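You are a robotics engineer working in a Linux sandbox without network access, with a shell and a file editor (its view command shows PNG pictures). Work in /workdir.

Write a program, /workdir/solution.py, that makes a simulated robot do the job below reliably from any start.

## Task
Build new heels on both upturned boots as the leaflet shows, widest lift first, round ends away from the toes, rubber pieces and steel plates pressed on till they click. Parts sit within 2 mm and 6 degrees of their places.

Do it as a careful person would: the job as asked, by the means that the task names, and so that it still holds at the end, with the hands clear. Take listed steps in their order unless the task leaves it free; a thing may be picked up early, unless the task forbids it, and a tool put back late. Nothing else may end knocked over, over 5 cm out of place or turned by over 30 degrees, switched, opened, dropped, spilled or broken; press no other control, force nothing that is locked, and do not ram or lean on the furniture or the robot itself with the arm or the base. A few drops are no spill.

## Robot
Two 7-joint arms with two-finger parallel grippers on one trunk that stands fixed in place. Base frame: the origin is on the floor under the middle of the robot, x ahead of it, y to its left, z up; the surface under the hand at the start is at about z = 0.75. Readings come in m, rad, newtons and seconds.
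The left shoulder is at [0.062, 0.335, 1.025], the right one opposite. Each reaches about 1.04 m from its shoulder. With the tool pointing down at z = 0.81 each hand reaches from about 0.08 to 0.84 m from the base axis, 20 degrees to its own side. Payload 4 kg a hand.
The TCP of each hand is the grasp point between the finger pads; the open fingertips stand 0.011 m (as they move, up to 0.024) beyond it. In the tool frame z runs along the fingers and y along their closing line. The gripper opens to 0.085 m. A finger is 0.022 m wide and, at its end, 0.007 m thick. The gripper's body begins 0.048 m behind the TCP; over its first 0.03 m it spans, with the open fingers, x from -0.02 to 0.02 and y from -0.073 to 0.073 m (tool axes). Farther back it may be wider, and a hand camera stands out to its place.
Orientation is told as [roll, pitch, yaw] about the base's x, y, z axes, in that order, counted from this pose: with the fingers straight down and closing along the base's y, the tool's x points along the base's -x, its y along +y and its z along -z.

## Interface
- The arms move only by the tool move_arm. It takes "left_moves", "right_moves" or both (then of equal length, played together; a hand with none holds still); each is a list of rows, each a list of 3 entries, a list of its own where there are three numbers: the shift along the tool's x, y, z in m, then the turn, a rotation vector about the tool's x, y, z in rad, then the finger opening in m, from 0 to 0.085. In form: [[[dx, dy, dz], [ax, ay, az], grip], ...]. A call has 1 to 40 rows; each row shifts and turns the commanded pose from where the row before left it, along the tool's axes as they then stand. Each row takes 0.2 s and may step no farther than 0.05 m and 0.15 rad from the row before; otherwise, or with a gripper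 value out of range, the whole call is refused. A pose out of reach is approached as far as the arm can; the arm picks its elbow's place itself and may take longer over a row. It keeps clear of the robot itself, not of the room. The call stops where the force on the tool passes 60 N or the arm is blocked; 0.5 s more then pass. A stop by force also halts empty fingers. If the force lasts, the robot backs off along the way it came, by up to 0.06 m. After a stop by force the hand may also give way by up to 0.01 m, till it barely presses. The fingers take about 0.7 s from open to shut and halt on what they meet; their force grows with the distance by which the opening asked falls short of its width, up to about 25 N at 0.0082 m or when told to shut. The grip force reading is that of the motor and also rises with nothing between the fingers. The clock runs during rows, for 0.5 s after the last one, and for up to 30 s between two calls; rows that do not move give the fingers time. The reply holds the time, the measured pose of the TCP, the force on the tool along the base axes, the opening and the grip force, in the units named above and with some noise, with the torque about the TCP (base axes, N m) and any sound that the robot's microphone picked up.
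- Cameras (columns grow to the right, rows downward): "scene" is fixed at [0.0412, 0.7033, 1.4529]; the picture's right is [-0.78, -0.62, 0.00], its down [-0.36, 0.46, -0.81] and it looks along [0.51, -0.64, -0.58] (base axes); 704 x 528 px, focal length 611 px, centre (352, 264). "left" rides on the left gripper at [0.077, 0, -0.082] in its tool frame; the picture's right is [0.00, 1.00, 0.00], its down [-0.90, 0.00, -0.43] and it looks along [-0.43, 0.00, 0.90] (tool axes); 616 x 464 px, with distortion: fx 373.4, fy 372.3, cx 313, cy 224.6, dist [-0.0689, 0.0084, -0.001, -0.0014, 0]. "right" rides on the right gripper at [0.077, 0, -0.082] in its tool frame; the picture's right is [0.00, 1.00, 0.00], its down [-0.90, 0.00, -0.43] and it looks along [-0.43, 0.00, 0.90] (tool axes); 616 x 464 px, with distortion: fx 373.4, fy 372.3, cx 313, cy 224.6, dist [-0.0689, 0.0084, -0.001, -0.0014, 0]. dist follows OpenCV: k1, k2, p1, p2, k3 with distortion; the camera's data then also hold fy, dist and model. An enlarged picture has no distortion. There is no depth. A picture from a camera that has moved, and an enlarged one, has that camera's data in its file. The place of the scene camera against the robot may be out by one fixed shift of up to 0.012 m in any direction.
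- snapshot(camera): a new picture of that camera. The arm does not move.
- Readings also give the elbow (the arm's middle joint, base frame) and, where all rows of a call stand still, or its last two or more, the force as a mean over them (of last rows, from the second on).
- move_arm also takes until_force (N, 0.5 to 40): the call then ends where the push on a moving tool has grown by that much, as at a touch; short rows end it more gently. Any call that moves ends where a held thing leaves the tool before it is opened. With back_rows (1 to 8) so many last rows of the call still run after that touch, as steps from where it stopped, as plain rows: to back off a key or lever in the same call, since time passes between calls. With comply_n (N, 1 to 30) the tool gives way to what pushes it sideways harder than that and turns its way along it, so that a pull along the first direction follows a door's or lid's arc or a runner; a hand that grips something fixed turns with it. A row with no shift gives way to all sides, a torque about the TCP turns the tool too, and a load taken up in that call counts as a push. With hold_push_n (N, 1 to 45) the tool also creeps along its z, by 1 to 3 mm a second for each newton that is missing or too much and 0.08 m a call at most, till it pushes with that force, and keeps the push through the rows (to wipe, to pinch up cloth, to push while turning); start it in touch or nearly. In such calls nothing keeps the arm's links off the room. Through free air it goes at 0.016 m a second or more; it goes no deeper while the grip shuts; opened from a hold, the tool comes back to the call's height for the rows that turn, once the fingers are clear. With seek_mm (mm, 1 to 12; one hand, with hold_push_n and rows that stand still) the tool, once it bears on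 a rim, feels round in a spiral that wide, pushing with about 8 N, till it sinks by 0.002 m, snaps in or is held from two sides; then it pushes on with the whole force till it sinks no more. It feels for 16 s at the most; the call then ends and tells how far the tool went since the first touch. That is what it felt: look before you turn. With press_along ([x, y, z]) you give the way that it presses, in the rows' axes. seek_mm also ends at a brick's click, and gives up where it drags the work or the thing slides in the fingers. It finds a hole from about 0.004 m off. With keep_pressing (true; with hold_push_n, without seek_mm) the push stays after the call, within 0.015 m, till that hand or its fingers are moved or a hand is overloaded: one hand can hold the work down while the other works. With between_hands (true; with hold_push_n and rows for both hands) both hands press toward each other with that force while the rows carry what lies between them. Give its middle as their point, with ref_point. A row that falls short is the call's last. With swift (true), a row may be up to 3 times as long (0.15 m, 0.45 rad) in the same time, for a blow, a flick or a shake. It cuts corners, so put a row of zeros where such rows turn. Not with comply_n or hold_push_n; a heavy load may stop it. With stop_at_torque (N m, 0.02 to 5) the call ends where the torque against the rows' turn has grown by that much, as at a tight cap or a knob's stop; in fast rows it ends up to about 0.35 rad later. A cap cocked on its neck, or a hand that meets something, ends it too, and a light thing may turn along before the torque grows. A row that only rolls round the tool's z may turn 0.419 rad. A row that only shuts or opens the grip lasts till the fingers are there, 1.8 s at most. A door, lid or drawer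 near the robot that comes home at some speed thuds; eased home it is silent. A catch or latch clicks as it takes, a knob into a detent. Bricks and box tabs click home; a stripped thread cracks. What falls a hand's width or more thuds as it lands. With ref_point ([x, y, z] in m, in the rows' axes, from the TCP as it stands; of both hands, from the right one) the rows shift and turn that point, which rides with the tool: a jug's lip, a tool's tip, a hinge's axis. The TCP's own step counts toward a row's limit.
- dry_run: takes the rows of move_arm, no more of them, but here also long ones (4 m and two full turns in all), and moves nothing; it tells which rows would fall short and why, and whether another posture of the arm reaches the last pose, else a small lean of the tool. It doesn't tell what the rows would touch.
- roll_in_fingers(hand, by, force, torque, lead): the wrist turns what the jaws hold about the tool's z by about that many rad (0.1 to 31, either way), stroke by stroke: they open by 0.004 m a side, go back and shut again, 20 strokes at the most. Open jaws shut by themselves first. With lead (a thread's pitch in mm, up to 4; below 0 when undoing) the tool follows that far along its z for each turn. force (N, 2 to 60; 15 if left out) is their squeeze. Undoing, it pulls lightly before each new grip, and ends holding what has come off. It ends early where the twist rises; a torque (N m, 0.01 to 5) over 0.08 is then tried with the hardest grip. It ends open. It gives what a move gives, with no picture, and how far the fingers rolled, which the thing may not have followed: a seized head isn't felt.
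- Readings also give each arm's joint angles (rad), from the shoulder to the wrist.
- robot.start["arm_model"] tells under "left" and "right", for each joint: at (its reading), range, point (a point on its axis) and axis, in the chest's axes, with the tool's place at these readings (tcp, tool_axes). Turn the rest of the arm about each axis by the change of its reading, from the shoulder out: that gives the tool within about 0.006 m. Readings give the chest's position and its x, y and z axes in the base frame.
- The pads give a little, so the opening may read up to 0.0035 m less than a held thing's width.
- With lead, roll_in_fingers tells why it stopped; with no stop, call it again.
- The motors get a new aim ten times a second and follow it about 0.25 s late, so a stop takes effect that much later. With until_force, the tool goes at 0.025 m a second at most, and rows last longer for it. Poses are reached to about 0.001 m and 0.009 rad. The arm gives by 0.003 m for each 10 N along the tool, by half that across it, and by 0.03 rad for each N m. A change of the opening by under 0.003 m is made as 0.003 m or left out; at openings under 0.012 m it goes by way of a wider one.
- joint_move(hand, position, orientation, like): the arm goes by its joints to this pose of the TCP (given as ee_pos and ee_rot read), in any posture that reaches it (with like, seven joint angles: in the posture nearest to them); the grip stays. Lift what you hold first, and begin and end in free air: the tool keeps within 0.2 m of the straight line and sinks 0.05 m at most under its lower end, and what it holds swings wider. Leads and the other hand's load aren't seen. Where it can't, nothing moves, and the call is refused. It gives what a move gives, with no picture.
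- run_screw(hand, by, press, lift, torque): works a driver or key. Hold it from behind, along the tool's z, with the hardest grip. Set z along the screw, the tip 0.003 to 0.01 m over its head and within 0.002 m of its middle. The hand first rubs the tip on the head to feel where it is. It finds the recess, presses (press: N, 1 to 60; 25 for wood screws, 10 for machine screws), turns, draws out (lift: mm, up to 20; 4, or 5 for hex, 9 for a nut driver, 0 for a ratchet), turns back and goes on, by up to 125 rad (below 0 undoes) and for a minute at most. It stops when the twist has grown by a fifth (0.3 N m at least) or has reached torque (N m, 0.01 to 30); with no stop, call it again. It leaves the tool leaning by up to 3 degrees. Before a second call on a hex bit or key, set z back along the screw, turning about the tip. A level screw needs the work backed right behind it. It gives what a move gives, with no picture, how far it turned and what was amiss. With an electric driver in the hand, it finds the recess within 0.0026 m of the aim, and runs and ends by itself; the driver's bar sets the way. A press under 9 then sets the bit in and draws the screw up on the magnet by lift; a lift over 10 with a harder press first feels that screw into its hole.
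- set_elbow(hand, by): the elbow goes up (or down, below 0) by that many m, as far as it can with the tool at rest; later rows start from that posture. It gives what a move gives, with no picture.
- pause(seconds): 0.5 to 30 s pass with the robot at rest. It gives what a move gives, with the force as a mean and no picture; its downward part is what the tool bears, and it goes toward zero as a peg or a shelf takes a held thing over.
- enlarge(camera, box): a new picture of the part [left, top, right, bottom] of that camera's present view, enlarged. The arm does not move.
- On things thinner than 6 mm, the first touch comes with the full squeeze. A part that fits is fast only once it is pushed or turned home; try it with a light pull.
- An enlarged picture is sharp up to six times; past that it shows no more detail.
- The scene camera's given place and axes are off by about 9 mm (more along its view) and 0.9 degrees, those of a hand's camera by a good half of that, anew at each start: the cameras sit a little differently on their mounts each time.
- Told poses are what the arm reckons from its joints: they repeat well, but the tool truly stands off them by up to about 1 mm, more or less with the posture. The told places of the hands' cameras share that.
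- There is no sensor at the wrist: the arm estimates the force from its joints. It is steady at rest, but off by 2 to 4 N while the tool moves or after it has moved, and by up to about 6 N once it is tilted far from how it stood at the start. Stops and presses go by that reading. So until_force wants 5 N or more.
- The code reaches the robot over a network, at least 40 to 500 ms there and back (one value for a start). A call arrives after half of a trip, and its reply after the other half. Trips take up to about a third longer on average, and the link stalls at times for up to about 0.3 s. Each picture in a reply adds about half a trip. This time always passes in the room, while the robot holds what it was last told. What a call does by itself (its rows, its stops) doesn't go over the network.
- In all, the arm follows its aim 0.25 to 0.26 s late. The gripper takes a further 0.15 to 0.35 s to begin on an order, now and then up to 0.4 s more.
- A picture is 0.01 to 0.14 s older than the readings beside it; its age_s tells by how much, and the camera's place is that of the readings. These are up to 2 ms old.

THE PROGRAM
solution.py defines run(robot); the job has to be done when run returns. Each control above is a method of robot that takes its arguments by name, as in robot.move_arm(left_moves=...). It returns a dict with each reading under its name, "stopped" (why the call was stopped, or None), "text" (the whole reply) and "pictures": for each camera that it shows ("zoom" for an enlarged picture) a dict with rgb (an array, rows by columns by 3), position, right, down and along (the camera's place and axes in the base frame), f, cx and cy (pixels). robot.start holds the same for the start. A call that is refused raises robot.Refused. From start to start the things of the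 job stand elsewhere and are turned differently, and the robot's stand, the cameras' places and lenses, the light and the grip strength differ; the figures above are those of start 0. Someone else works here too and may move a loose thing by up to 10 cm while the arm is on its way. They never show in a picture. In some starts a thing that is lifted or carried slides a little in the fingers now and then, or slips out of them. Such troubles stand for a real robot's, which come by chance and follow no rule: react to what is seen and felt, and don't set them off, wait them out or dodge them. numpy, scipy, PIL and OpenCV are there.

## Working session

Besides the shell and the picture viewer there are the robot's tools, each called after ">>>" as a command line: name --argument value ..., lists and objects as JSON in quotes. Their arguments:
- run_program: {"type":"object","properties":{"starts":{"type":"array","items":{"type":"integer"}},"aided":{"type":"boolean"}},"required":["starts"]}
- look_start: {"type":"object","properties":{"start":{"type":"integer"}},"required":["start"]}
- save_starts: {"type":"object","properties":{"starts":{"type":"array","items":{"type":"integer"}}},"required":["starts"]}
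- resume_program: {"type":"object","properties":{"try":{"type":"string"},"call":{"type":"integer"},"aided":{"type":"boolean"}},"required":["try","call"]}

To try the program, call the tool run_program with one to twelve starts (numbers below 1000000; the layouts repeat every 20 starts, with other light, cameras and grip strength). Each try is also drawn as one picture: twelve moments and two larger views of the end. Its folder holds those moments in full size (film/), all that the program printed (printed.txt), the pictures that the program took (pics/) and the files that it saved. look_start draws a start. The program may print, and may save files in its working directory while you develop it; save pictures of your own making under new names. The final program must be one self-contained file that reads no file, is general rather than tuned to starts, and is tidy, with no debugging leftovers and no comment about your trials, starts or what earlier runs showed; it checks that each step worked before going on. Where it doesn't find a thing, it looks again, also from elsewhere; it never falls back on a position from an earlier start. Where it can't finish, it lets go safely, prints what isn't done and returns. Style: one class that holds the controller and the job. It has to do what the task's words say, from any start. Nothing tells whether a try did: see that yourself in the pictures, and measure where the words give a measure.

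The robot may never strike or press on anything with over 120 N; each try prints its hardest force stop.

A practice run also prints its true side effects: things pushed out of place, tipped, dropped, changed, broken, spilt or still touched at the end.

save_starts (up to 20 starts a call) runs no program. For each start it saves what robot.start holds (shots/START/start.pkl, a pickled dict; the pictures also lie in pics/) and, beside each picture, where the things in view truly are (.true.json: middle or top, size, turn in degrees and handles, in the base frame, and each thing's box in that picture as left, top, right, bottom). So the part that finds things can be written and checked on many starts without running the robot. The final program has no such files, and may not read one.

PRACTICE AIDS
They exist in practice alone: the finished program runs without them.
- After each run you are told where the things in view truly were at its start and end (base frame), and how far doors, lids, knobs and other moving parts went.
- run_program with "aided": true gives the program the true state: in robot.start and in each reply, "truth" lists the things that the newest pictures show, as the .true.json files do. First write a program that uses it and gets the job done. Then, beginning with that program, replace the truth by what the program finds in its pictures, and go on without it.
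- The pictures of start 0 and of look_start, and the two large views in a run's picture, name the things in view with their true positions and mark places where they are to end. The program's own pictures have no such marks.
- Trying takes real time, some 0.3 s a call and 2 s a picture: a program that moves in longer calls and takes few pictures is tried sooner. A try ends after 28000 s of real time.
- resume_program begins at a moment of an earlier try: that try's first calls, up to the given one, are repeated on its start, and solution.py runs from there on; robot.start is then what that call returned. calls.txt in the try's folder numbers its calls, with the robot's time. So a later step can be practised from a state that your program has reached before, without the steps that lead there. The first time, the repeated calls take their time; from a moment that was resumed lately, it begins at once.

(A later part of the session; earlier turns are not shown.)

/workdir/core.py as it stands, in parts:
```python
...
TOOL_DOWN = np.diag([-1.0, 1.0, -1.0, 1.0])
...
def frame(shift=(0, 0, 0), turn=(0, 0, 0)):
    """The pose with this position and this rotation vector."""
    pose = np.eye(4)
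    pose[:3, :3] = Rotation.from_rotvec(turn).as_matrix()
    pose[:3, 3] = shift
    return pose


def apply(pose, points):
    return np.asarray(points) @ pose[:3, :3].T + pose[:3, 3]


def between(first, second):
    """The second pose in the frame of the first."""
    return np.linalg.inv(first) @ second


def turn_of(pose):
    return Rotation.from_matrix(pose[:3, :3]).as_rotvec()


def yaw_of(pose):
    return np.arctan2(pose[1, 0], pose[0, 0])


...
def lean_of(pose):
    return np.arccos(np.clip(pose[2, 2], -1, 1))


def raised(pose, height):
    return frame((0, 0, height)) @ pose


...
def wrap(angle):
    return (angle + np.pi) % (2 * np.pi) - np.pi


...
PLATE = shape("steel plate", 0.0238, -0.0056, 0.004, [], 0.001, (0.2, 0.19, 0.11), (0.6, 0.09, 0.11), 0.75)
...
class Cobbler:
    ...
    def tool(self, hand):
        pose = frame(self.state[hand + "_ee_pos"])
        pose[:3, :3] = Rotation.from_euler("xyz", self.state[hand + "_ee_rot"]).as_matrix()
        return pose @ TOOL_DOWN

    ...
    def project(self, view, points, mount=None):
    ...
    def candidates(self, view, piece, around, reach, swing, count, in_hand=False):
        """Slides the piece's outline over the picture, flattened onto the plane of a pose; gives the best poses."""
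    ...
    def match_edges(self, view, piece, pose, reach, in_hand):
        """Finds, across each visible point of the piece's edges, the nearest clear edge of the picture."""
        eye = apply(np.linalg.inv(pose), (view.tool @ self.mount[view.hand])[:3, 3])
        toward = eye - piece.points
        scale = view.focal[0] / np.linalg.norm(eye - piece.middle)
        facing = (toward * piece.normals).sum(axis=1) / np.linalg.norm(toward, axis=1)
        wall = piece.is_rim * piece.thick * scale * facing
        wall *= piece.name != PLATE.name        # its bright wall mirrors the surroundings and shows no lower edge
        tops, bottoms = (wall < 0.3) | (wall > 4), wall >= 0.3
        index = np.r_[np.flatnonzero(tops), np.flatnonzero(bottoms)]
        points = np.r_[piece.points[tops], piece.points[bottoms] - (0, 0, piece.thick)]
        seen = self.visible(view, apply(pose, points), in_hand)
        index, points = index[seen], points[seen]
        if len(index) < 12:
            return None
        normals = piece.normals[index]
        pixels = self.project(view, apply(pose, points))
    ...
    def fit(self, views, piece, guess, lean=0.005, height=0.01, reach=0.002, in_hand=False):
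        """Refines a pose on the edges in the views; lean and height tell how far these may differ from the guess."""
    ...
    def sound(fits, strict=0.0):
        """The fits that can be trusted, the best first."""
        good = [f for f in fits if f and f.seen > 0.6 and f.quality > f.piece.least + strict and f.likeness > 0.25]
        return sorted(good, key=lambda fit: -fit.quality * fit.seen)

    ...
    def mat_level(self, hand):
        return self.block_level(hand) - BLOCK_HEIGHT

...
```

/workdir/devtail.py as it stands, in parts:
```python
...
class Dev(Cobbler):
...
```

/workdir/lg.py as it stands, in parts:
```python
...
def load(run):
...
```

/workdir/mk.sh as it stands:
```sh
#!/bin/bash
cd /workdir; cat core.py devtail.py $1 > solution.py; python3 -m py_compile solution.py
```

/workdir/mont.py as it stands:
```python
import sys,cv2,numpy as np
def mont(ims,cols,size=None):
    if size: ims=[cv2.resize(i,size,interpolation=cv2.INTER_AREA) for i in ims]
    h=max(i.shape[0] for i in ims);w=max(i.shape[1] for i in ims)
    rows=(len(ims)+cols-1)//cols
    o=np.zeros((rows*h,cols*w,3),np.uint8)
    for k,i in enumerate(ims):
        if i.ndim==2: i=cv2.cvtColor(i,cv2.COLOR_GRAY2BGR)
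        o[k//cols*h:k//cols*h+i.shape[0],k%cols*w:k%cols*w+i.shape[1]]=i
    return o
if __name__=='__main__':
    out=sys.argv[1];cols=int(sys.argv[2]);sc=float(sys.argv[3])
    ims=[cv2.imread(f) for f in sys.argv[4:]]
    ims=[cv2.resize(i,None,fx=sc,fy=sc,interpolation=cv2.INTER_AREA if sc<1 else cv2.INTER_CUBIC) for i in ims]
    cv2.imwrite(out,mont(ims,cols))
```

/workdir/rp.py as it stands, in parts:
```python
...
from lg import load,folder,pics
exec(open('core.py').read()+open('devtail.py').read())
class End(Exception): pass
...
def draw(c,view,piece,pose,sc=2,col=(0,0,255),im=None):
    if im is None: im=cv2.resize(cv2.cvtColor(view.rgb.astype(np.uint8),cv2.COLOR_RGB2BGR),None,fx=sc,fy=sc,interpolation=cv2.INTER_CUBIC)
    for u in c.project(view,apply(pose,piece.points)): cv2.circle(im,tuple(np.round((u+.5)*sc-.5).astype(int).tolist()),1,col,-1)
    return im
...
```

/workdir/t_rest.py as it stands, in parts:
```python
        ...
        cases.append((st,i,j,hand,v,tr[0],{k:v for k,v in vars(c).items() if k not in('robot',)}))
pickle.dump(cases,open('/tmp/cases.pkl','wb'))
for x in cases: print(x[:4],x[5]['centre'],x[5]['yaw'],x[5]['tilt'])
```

```bash
cd /workdir && cat > t_rest2.py <<'EOF'
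src=open('core.py').read()
import sys
if len(sys.argv)>1 and sys.argv[1]=='wall':
    src=src.replace('wall *= piece.name != PLATE.name ','wall *= piece.name != PLATE.name or lean_of(pose) > 0.3 ')
if len(sys.argv)>1 and sys.argv[1]=='sil':
    src=src.replace('wall *= piece.name != PLATE.name ','wall *= piece.name != PLATE.name or lean_of(pose) > 0.3 ').replace("(wall < 0.3) | (wall > 4),","(wall < 0.3) | (wall > 4) & (piece.name != PLATE.name),")
exec(open('rp.py').read().replace("open('core.py').read()","src"))
from mont import mont
Dev.note=lambda *a:None
cases=pickle.load(open('/tmp/cases.pkl','rb'))
rng=np.random.default_rng(0)
def resting(c,hand,piece,pose,tip):
    x,y,_=pose[:3,1]
    pose=frame(apply(pose,piece.middle),(0,0,np.arctan2(-x,y)))@frame(turn=(0,tip,0))@frame(-piece.middle)
    return raised(pose,c.mat_level(hand)-apply(pose,list(product(*piece.box.T)))[:,2].min())
ims=[]
for st,i,j,hand,v,t,var in cases:
    c=Cobbler.__new__(Cobbler); vars(c).update(var)
    yaw=np.radians(t['yaw']+90+(180 if t['tilt']>170 else 0))
    g=frame(np.r_[t['centre'][:2]+rng.normal(0,.002,2),t['centre'][2]+.002],(0,0,yaw+rng.normal(0,.1)))@frame(-PLATE.middle)
    out=[]
    for tip in (0,0.56,-0.48):
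        r=resting(c,hand,PLATE,g,tip)
        starts=[r]+[resting(c,hand,PLATE,p,tip) for p in c.candidates(v[0],PLATE,r,0.02,0.35,2)]
        f=c.sound([c.fit(v,PLATE,s,lean=0.02,height=0.001,reach=0.003) for s in starts],-0.3)
        out.append(f[0] if f else None)
    print(st,i,t['tilt'],t['yaw'],' | '.join('%.2f %s'%(f.quality,np.round((apply(f.pose,PLATE.middle-(0,0,.002))-t['centre'])*1000).astype(int))+' %.0f'%np.degrees(wrap(yaw_of(f.pose)-yaw)) if f else '-' for f in out))
    f=max([f for f in out if f],key=lambda f:f.quality,default=None)
    if f and t['tilt']==32:
        for w in v:
            im=draw(c,w,PLATE,f.pose,3); u=(c.project(w,apply(f.pose,[PLATE.middle]))[0]*3).astype(int)
            im=cv2.copyMakeBorder(im,200,200,200,200,0); ims.append(im[u[1]+200-170:u[1]+200+170,u[0]+200-150:u[0]+200+150])
cv2.imwrite('v/a.jpg',mont(ims,6))
EOF
python3 t_rest2.py > /tmp/a.txt & python3 t_rest2.py wall > /tmp/b.txt; wait; python3 t_rest2.py sil > /tmp/c.txt; cat /tmp/a.txt; echo; cut -d'|' -f2,3 /tmp/b.txt | paste - <(cut -d'|' -f2,3 /tmp/c.txt) <(cut -d' ' -f1-3 /tmp/a.txt)
```

```text
5001 632 23 -73.0 0.62 [ 0 -1 -8] 1 | 0.57 [ 0  0 -4] -1 | 0.58 [ 2  1 -4] -0
5001 680 32 110.0 0.78 [-1 -1 -2] 1 | 0.96 [-1 -1  3] 1 | 0.47 [-6 -3  1] 2
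5003 528 41 -88.0 0.59 [-2 -8 -5] -1 | 0.65 [-1  0 -1] 1 | 0.62 [ 1  1 -3] -5
5003 542 39 -109.0 - | 0.46 [-1  1  0] -1 | -
5003 551 39 -109.0 - | - | 0.61 [ 0 -1  0] -10
5003 595 180 112.0 0.92 [ 0  1 -2] 1 | 0.86 [0 2 3] 1 | -
5003 641 180 -1.0 0.51 [ -4   1 -11] 1 | - | -
5003 660 32 -2.0 0.85 [-2  2 -1] 1 | 0.93 [-2  2  3] 1 | 0.46 [-1  7  2] 1
5003 675 32 -2.0 0.84 [-2  2 -1] 1 | 0.88 [-2  2  3] 1 | 0.51 [-1  8  2] -2
5003 688 32 -2.0 0.84 [-2  2 -1] 1 | 0.95 [-2  2  3] 1 | -
5003 701 32 -2.0 0.67 [ 2  0 -2] 1 | 0.87 [2 0 3] 1 | 0.66 [6 0 3] -0
5003 748 32 -65.0 0.61 [ 1  0 -2] -0 | 0.90 [1 0 3] -1 | 0.77 [2 1 3] -0
5003 762 90 -70.0 0.55 [-3 -3 -7] 1 | 0.71 [-3 -2 -1] -1 | 0.61 [-2  1 -3] -0
5003 771 90 -70.0 0.62 [-3 -2 -7] 1 | 0.64 [-5  4 -2] 1 | 0.61 [-2  1 -3] 1
5003 802 32 -81.0 0.64 [ 2  0 -2] 0 | 0.99 [2 0 2] 0 | 0.76 [3 1 2] 0
5006 452 180 -84.0 0.97 [-1 -1 -2] 0 | 0.82 [ 0 -1  1] -0 | 0.53 [-2  4  2] 15
5006 485 32 -118.0 0.72 [ 0  1 -3] 0 | 0.90 [0 0 2] -1 | 0.72 [2 1 0] -0
5006 580 42 -79.0 0.57 [-7 -3 -6] 9 | 0.55 [-4 -1 -1] 4 | 0.58 [-1  0 -1] 4
5006 593 42 -79.0 0.60 [-2  1 -6] -2 | 0.61 [-2  2 -3] -4 | 0.69 [ 0  1 -2] -4
5006 606 42 -79.0 0.54 [-6 -6 -6] 9 | 0.53 [-4 -4 -2] 3 | 0.58 [ 0 -3 -1] 8
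5006 619 42 -79.0 0.66 [ 0  1 -6] -10 | - | 0.73 [ 0 -1 -2] 0
5006 633 90 11.0 0.46 [ -3 -12  -8] -0 | - | 0.48 [-3 -9 -4] -0
5006 642 90 11.0 - | - | 0.54 [ 3 -7 -4] -0
5006 657 180 26.0 0.95 [-1 -1 -3] -0 | 0.87 [-1 -2  2] -0 | -
5006 700 180 180.0 0.50 [ -3  -2 -13] -0 | 0.45 [ 3 -3 -8] 12 | -
5006 709 180 180.0 0.62 [ -3  -1 -13] -0 | 0.45 [-4  0 -8] -0 | 0.62 [-1  1 -8] 0
5006 728 32 175.0 0.72 [-1 -2 -3] -0 | 0.88 [-1 -2  2] -0 | -
5007 577 180 -91.0 0.99 [ 0 -1 -2] -1 | 0.66 [-1 -1  2] 2 | 0.66 [-2 -2  2] 1
5007 623 180 180.0 0.70 [  3   0 -12] -0 | 0.62 [ 4  1 -8] -3 | 0.67 [ 1  2 -8] -1
5007 640 32 178.0 0.85 [-1 -1 -2] -0 | 0.92 [-1 -2  3] -1 | 0.51 [-1 -7  1] 1
5012 507 32 -88.0 0.70 [ 0  1 -2] -0 | 0.93 [0 1 2] 1 | 0.67 [2 1 3] 0
5012 1758 32 -91.0 0.64 [-1 -1 -2] -0 | 0.87 [-1 -1  3] -0 | 0.69 [ 0 -2  1] 0

 0.64 [ 0  0 -4] -0 | 0.69 [ 1 -3 -5] 0	 0.60 [ 0  0 -4] -0 | 0.69 [ 1 -3 -5] 0	5001 632 23
 0.77 [-1 -1  2] 1 | 0.48 [-6 -3  1] 1	 0.77 [-1 -1  2] 1 | -	5001 680 32
 0.65 [-1  1 -1] 1 | 0.50 [-2 -8 -2] -2	 0.54 [-1 -7  0] -1 | 0.50 [-2 -8 -2] -2	5003 528 41
 0.52 [-2 -2  0] -1 | -	 0.49 [-2 -2 -1] -2 | -	5003 542 39
 - | 0.61 [-1 -1  1] -10	 - | 0.61 [-1 -1  1] -10	5003 551 39
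 0.71 [1 2 3] 1 | -	 0.71 [1 2 3] 1 | 0.50 [2 1 4] 1	5003 595 180
 0.53 [-3  1 -7] 2 | 0.49 [-1  2 -8] 1	 0.49 [-3  1 -7] 2 | 0.49 [-1  2 -8] 1	5003 641 180
 0.77 [-2  2  3] 1 | -	 0.77 [-2  2  3] 1 | -	5003 660 32
 0.77 [-2  2  3] 1 | 0.52 [-1  8  2] -2	 0.77 [-2  2  3] 1 | 0.45 [1 3 4] 3	5003 675 32
 0.77 [-2  2  3] 1 | 0.47 [-1  8  2] 1	 0.77 [-2  2  3] 1 | 0.48 [-1  4  5] 0	5003 688 32
 0.84 [1 1 3] -0 | -	 0.81 [1 1 3] -1 | -	5003 701 32
 0.91 [2 1 2] -1 | 0.55 [1 0 2] -0	 0.83 [2 1 2] -1 | 0.55 [1 0 2] -0	5003 748 32
 0.74 [-3 -2 -2] -0 | 0.58 [-3 -3 -3] 0	 0.65 [-3 -2 -2] -0 | 0.58 [-3 -3 -3] 0	5003 762 90
 0.54 [ 0 -7 -2] -2 | 0.59 [-4  1 -3] 1	 0.50 [ 0 -7 -2] -2 | 0.59 [-4  1 -3] 1	5003 771 90
 0.85 [2 0 2] 0 | 0.63 [0 6 2] 1	 0.84 [2 0 3] 1 | 0.63 [0 6 2] 1	5003 802 32
 0.65 [ 0 -1  1] 0 | 0.55 [-2  3  2] 10	 0.65 [ 0 -1  1] 0 | 0.58 [-1  0  2] -1	5006 452 180
 0.91 [1 0 2] -1 | 0.60 [-1 -1  1] -0	 0.86 [0 0 2] 0 | 0.60 [-1 -1  1] -0	5006 485 32
 0.52 [-4 -1 -1] 4 | 0.62 [-1 -3 -2] 7	 0.52 [-4 -1 -1] 4 | 0.53 [-3 -2 -3] 3	5006 580 42
 0.68 [-1 -2 -1] -1 | 0.62 [-2  1 -2] -3	 0.64 [-1 -1 -1] -4 | 0.62 [-2  1 -2] -3	5006 593 42
 0.51 [-4 -4 -2] 3 | 0.62 [-1 -3 -2] 8	 0.51 [-4 -4 -2] 3 | 0.50 [-3 -3 -2] 1	5006 606 42
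 0.52 [-1 -1 -2] 0 | 0.70 [ 0  1 -2] -10	 0.47 [-1 -1 -2] 2 | 0.70 [ 0  1 -2] -10	5006 619 42
 0.46 [  0 -11  -3] -1 | 0.45 [ -2 -11  -5] -1	 - | 0.45 [ -2 -11  -5] -1	5006 633 90
 0.47 [  3 -10  -3] 1 | 0.54 [ 3 -7 -4] -0	 0.47 [  3 -10  -3] 1 | 0.49 [  3 -10  -5] -0	5006 642 90
 0.69 [-1 -2  2] -0 | 0.57 [ 2 -7  1] -0	 0.69 [-1 -2  2] -0 | 0.52 [ 2 -6 -1] -0	5006 657 180
 0.55 [-4 -1 -8] -3 | 0.57 [-1 -2 -9] -3	 0.56 [-3 -1 -8] -2 | 0.57 [-1 -2 -9] -3	5006 700 180
 0.64 [-3 -1 -9] -2 | 0.58 [-2 -1 -9] -1	 0.61 [-2 -1 -8] 1 | 0.58 [-2 -1 -9] -1	5006 709 180
 0.78 [-1 -2  2] -0 | -	 0.78 [-1 -2  2] -0 | -	5006 728 32
 0.88 [-1 -2  2] 0 | 0.85 [ 0 -1  1] -0	 0.86 [-1 -2  2] -2 | 0.85 [ 0 -1  1] -0	5007 577 180
 0.62 [ 2  1 -8] -1 | 0.72 [ 0  1 -9] -2	 0.63 [ 2  1 -8] -1 | 0.72 [ 0  1 -9] -2	5007 623 180
 0.81 [-1 -2  3] -1 | 0.53 [-1 -7  1] 1	 0.81 [-1 -2  3] -1 | -	5007 640 32
 0.81 [0 1 2] 1 | 0.72 [0 0 2] 1	 0.79 [0 1 2] -0 | 0.72 [0 0 2] 1	5012 507 32
 0.87 [ 0 -2  3] 0 | 0.69 [-1 -3  1] 0	 0.75 [ 0 -1  3] 0 | 0.69 [-1 -3  1] 0	5012 1758 32
```

View /workdir/v/a.jpg

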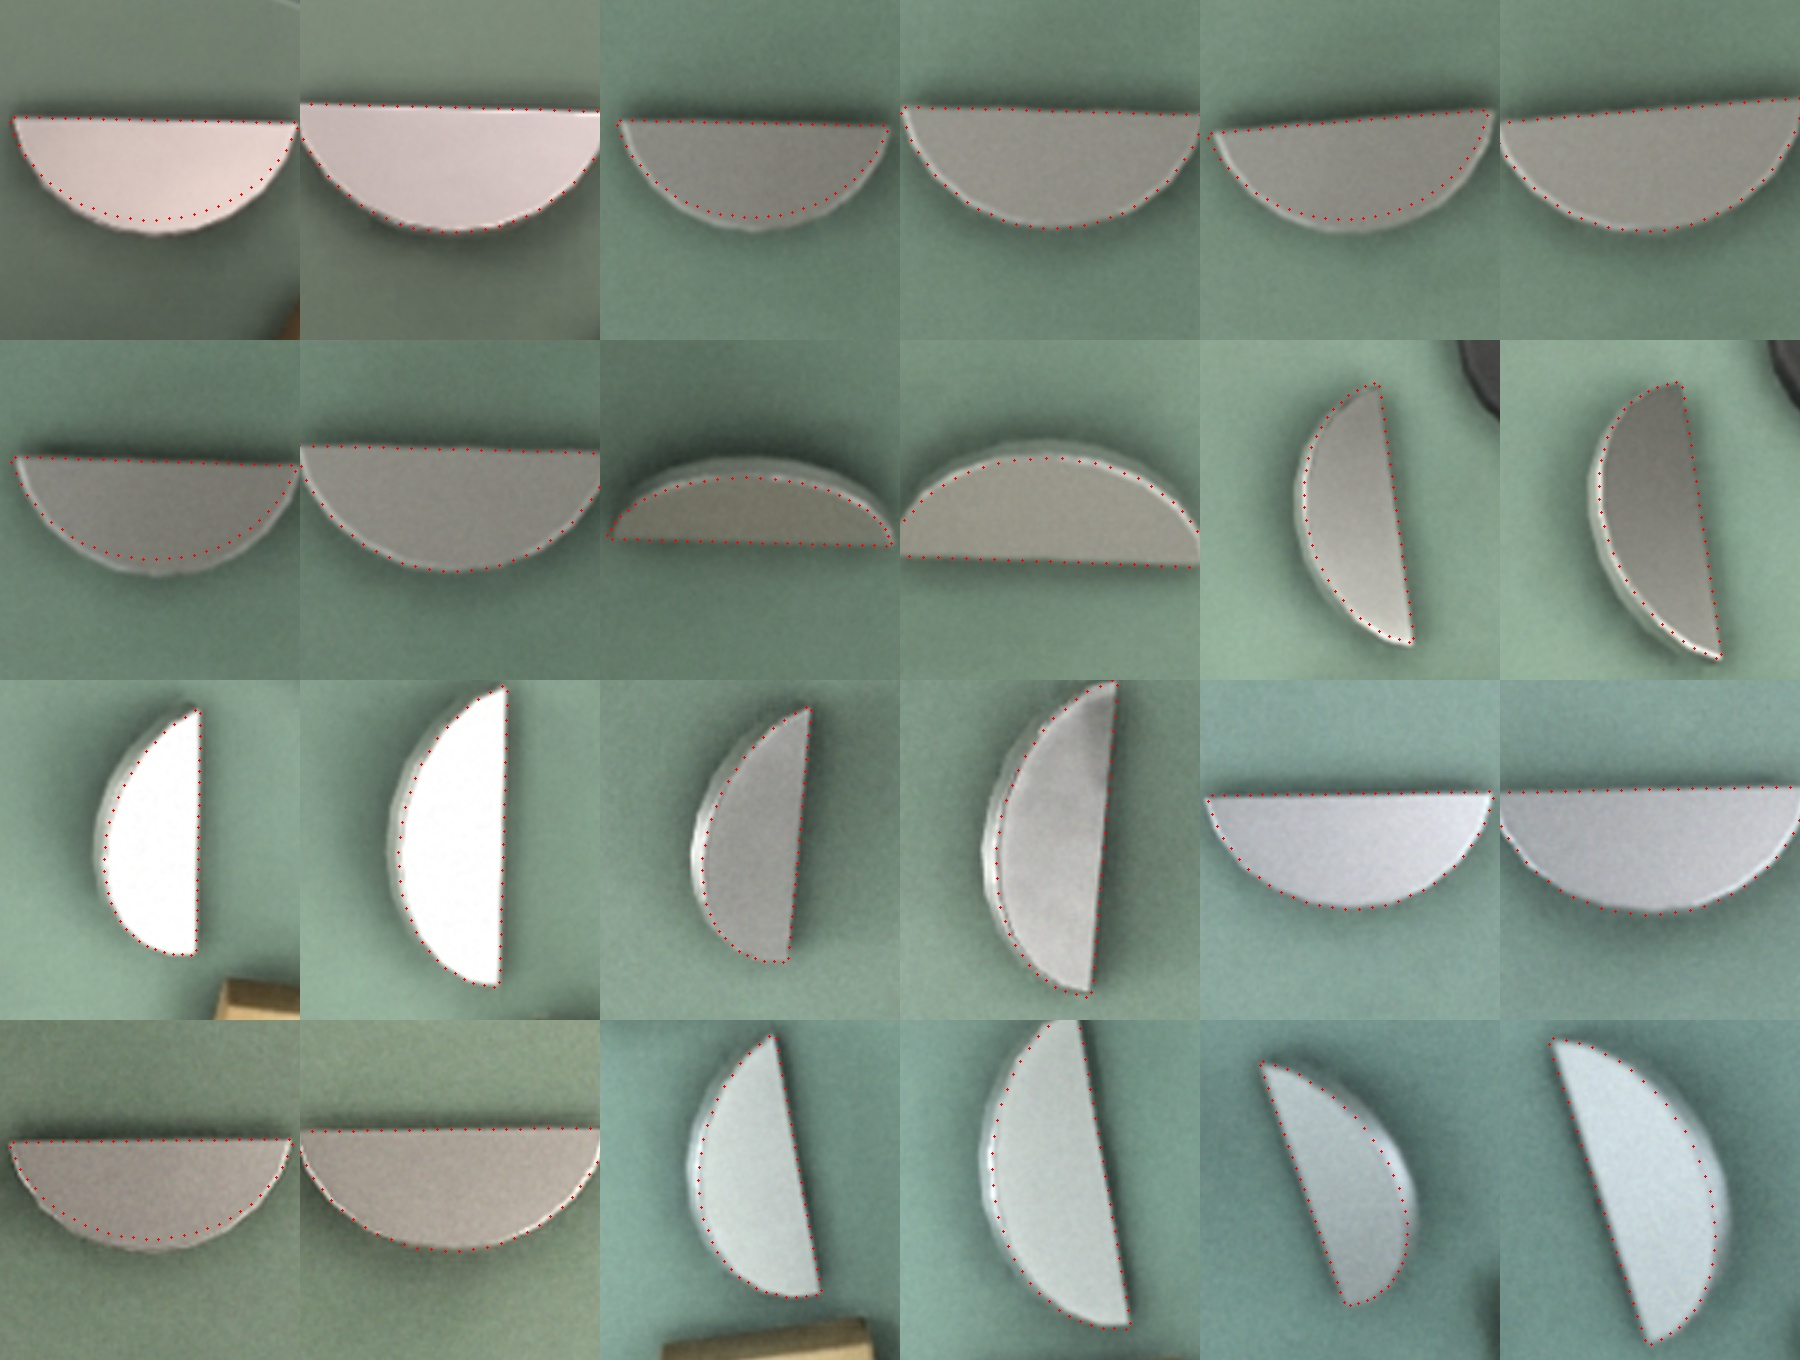

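```bash
cd /workdir && cat > x.py <<'EOF'
def run(robot):
    c = Cobbler(robot)
    def dry(hand, *poses):
        pose, rows = c.tool(hand), []
        for p in poses:
            s = between(pose, p); pose = p
            rows.append([s[:3, 3].tolist(), turn_of(s).tolist(), 0.04])
        r = robot.dry_run(**{hand + '_moves': rows})
        print({k: str(v)[:600] for k, v in r.items()})
    for lean, yaw in [(0, 0), (0.9, -2.98), (0.6, -2.98), (0.9, 0), (0.6, -1.57)]:
        t = frame((0.5118, -0.177, 0.781), (0, 0, yaw)) @ frame(turn=(0, lean, 0)) @ TOOL_DOWN
        dry('right', raised(t, 0.2), t)
EOF
./mk.sh x.py
```

```text
(no output)
```

>>> run_program --starts '[3]' --aided true

```text
start 3: the program ran to its end; ended at 1 s after 5 calls; force stops 0; side effects: none; picture: runs/018_start3/film.png
truly, at the start (base frame, m): wide heel lift middle [0.448, 0.15, 0.772], turned -84.0 degrees; medium heel lift middle [0.449, 0.245, 0.772], turned -90.0 degrees; narrow heel lift middle [0.55, 0.15, 0.772], turned -96.0 degrees; wide heel lift middle [0.448, -0.22, 0.772], turned -96.0 degrees; medium heel lift middle [0.449, -0.315, 0.772], turned -90.0 degrees; narrow heel lift middle [0.549, -0.22, 0.772], turned -84.0 degrees; rubber top piece middle [0.55, 0.245, 0.773], turned -90.0 degrees; steel heel plate middle [0.646, 0.197, 0.768], turned -90.0 degrees; rubber top piece middle [0.55, -0.315, 0.773], turned -90.0 degrees; steel heel plate middle [0.646, -0.267, 0.768], turned -90.0 degrees; boot last stand middle [0.662, -0.035, 0.853], turned -90.0 degrees
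truly, at the end (base frame, m): wide heel lift middle [0.448, 0.15, 0.772], turned -84.0 degrees; medium heel lift middle [0.449, 0.245, 0.772], turned -90.0 degrees; narrow heel lift middle [0.55, 0.15, 0.772], turned -96.0 degrees; wide heel lift middle [0.448, -0.22, 0.772], turned -96.0 degrees; medium heel lift middle [0.449, -0.315, 0.772], turned -90.0 degrees; narrow heel lift middle [0.549, -0.22, 0.772], turned -84.0 degrees; rubber top piece middle [0.55, 0.245, 0.773], turned -90.0 degrees; steel heel plate middle [0.646, 0.197, 0.768], turned -90.0 degrees; rubber top piece middle [0.55, -0.315, 0.773], turned -90.0 degrees; steel heel plate middle [0.646, -0.267, 0.768], turned -90.0 degrees; boot last stand middle [0.662, -0.035, 0.853], turned -90.0 degrees
name': 'wide heel lift', 'centre': [0.448, 0.15, 0.772], 'size': [0.059, 0.064, 0.006], 'yaw': -84.0, 'tilt': 0, 'foot_top_z': [0.769, 0.775]}, {'name': 'medium heel lift', 'centre': [0.449, 0.245, 0.772], 'size': [0.056, 0.062, 0.006], 'yaw': -90.0, 'tilt': 0, 'foot_top_z': [0.769, 0.775]}, {'name': 'narrow heel lift', 'centre': [0.55, 0.15, 0.772], 'size': [0.053, 0.061, 0.006], 'yaw': -96.0, 'tilt': 0, 'foot_top_z': [0.769, 0.775]}, {'name': 'wide heel lift', 'centre': [0.448, -0.22, 0.772], 'size': [0.059, 0.064, 0.006], 'yaw': -96.0, 'tilt': 0, 'foot_top_z': [0.769, 0.775]}, {'name': '", 'pictures': '{}'}
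{'stopped': 'None', 'text': 'right hand would fall short: row 1, 2 (row 1: joint 6 at its end (1 is at the shoulder); short by 0.082 m and 0.279 rad; no clear posture reaches the last pose from here; it does with the tool turned by [0.122, -0.192, -0.14] rad about the base axes)', 'right hand would fall short': 'row 1, 2 (row 1: joint 6 at its end (1 is at the shoulder); short by 0.082 m and 0.279 rad; no clear posture reaches the last pose from here; it does with the tool turned by [0.122, -0.192, -0.14] rad about the base axes)', 'truth': "[{'name': 'wide heel lift', 'centre': [0.448, 0.15, 0.772], 'size': [0.059, 0.064, 0.006], 'yaw': -84.0, 'tilt': 0, 'foot_top_z': [0.769, 0.775]}, {'name': 'medium heel lift', 'centre': [0.449, 0.245, 0.772], 'size': [0.056, 0.062, 0.006], 'yaw': -90.0, 'tilt': 0, 'foot_top_z': [0.769, 0.775]}, {'name': 'narrow heel lift', 'centre': [0.55, 0.15, 0.772], 'size': [0.053, 0.061, 0.006], 'yaw': -96.0, 'tilt': 0, 'foot_top_z': [0.769, 0.775]}, {'name': 'wide heel lift', 'centre': [0.448, -0.22, 0.772], 'size': [0.059, 0.064, 0.006], 'yaw': -96.0, 'tilt': 0, 'foot_top_z': [0.769, 0.775]}, {'name': '", 'pictures': '{}'}
{'stopped': 'None', 'text': 'every row is in reach', 'every row is in reach': '', 'truth': "[{'name': 'wide heel lift', 'centre': [0.448, 0.15, 0.772], 'size': [0.059, 0.064, 0.006], 'yaw': -84.0, 'tilt': 0, 'foot_top_z': [0.769, 0.775]}, {'name': 'medium heel lift', 'centre': [0.449, 0.245, 0.772], 'size': [0.056, 0.062, 0.006], 'yaw': -90.0, 'tilt': 0, 'foot_top_z': [0.769, 0.775]}, {'name': 'narrow heel lift', 'centre': [0.55, 0.15, 0.772], 'size': [0.053, 0.061, 0.006], 'yaw': -96.0, 'tilt': 0, 'foot_top_z': [0.769, 0.775]}, {'name': 'wide heel lift', 'centre': [0.448, -0.22, 0.772], 'size': [0.059, 0.064, 0.006], 'yaw':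 -96.0, 'tilt': 0, 'foot_top_z': [0.769, 0.775]}, {'name': '", 'pictures': '{}'}
```

```bash
cd /workdir && python3 - <<'EOF'
import glob,re,numpy as np,collections
D=collections.defaultdict(list)
for f in glob.glob('runs/01[0-7]_*/notes.txt'):
    for l in open(f):
        m=re.match(r'#\d+ (measured|joint|search|below) \w+ (?:<[^>]*> )*(\w+ \w+) q([\d.]+) s[\d.]+ c([\d.]+) <\S+ \S+ (\S+)',l)
        if m and not (f.startswith('runs/017_start5001') and 'right wide' in l): D[m[1],m[2],float(m[5])>850].append((float(m[4]),float(m[3])))
for k in sorted(D):
    a=np.array(D[k]); print(k,len(a),'c',np.percentile(a[:,0],[0,2,10,50]).round(2),'q',np.percentile(a[:,1],[0,2,10,50]).round(2))
EOF
```

```text
('below', 'heel seat', True) 64 c [0.65 0.72 0.89 0.97] q [0.96 0.96 0.97 0.99]
('below', 'medium lift', True) 63 c [0.65 0.69 0.79 0.9 ] q [0.86 0.86 0.9  0.94]
('below', 'narrow lift', True) 63 c [0.75 0.84 0.89 0.96] q [0.64 0.66 0.71 0.79]
('below', 'rubber piece', True) 54 c [0.72 0.83 0.94 0.98] q [0.65 0.69 0.74 0.81]
('below', 'wide lift', True) 63 c [0.74 0.76 0.85 0.97] q [0.71 0.71 0.76 0.81]
('joint', 'medium lift', False) 6 c [0.87 0.87 0.89 0.94] q [0.76 0.77 0.82 0.91]
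('joint', 'medium lift', True) 41 c [0.75 0.77 0.89 0.95] q [0.73 0.73 0.82 0.95]
('joint', 'narrow lift', False) 3 c [0.9  0.9  0.91 0.94] q [0.55 0.56 0.59 0.77]
('joint', 'narrow lift', True) 41 c [0.72 0.8  0.91 0.97] q [0.65 0.67 0.74 0.86]
('joint', 'rubber piece', False) 9 c [0.91 0.91 0.92 0.99] q [0.59 0.59 0.61 0.8 ]
('joint', 'rubber piece', True) 40 c [0.66 0.78 0.86 0.94] q [0.74 0.78 0.87 0.93]
('joint', 'steel plate', False) 14 c [0.92 0.93 0.94 0.97] q [0.72 0.73 0.75 0.85]
('joint', 'steel plate', True) 35 c [0.63 0.74 0.83 0.93] q [0.93 0.94 0.96 0.99]
('joint', 'wide lift', False) 3 c [0.98 0.98 0.98 0.98] q [0.93 0.93 0.94 0.96]
('joint', 'wide lift', True) 41 c [0.73 0.82 0.92 0.96] q [0.72 0.74 0.76 0.88]
('measured', 'medium lift', False) 96 c [0.6  0.74 0.86 0.94] q [0.75 0.79 1.   1.  ]
('measured', 'medium lift', True) 59 c [0.76 0.77 0.89 0.95] q [0.89 0.9  0.92 0.95]
('measured', 'narrow lift', False) 102 c [0.77 0.8  0.86 0.95] q [0.52 0.79 1.   1.  ]
('measured', 'narrow lift', True) 63 c [0.72 0.83 0.9  0.97] q [0.58 0.66 0.71 0.8 ]
('measured', 'rubber piece', False) 122 c [0.65 0.71 0.86 0.94] q [0.51 0.85 0.94 1.  ]
('measured', 'rubber piece', True) 76 c [0.66 0.7  0.85 0.94] q [0.76 0.77 0.82 0.87]
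('measured', 'steel plate', False) 124 c [0.62 0.67 0.83 0.95] q [0.66 0.67 0.79 0.94]
('measured', 'steel plate', True) 97 c [0.28 0.62 0.78 0.92] q [0.66 0.72 0.87 0.94]
('measured', 'wide lift', False) 125 c [0.67 0.7  0.87 0.96] q [0.88 0.98 0.99 1.  ]
('measured', 'wide lift', True) 60 c [0.72 0.75 0.9  0.96] q [0.64 0.66 0.7  0.81]
('search', 'medium lift', False) 6 c [0.91 0.91 0.92 0.96] q [0.91 0.91 0.92 0.98]
('search', 'narrow lift', False) 4 c [0.91 0.91 0.91 0.94] q [0.62 0.63 0.67 0.85]
('search', 'rubber piece', False) 12 c [0.92 0.92 0.94 0.99] q [0.52 0.58 0.81 0.96]
('search', 'steel plate', False) 169 c [0.45 0.62 0.87 0.93] q [0.58 0.62 0.66 0.72]
('search', 'steel plate', True) 33 c [0.68 0.83 0.93 0.97] q [0.65 0.66 0.66 0.7 ]
('search', 'wide lift', False) 3 c [0.97 0.97 0.97 0.98] q [0.95 0.95 0.95 0.96]
('search', 'wide lift', True) 1 c [0.99 0.99 0.99 0.99] q [0.53 0.53 0.53 0.53]
```

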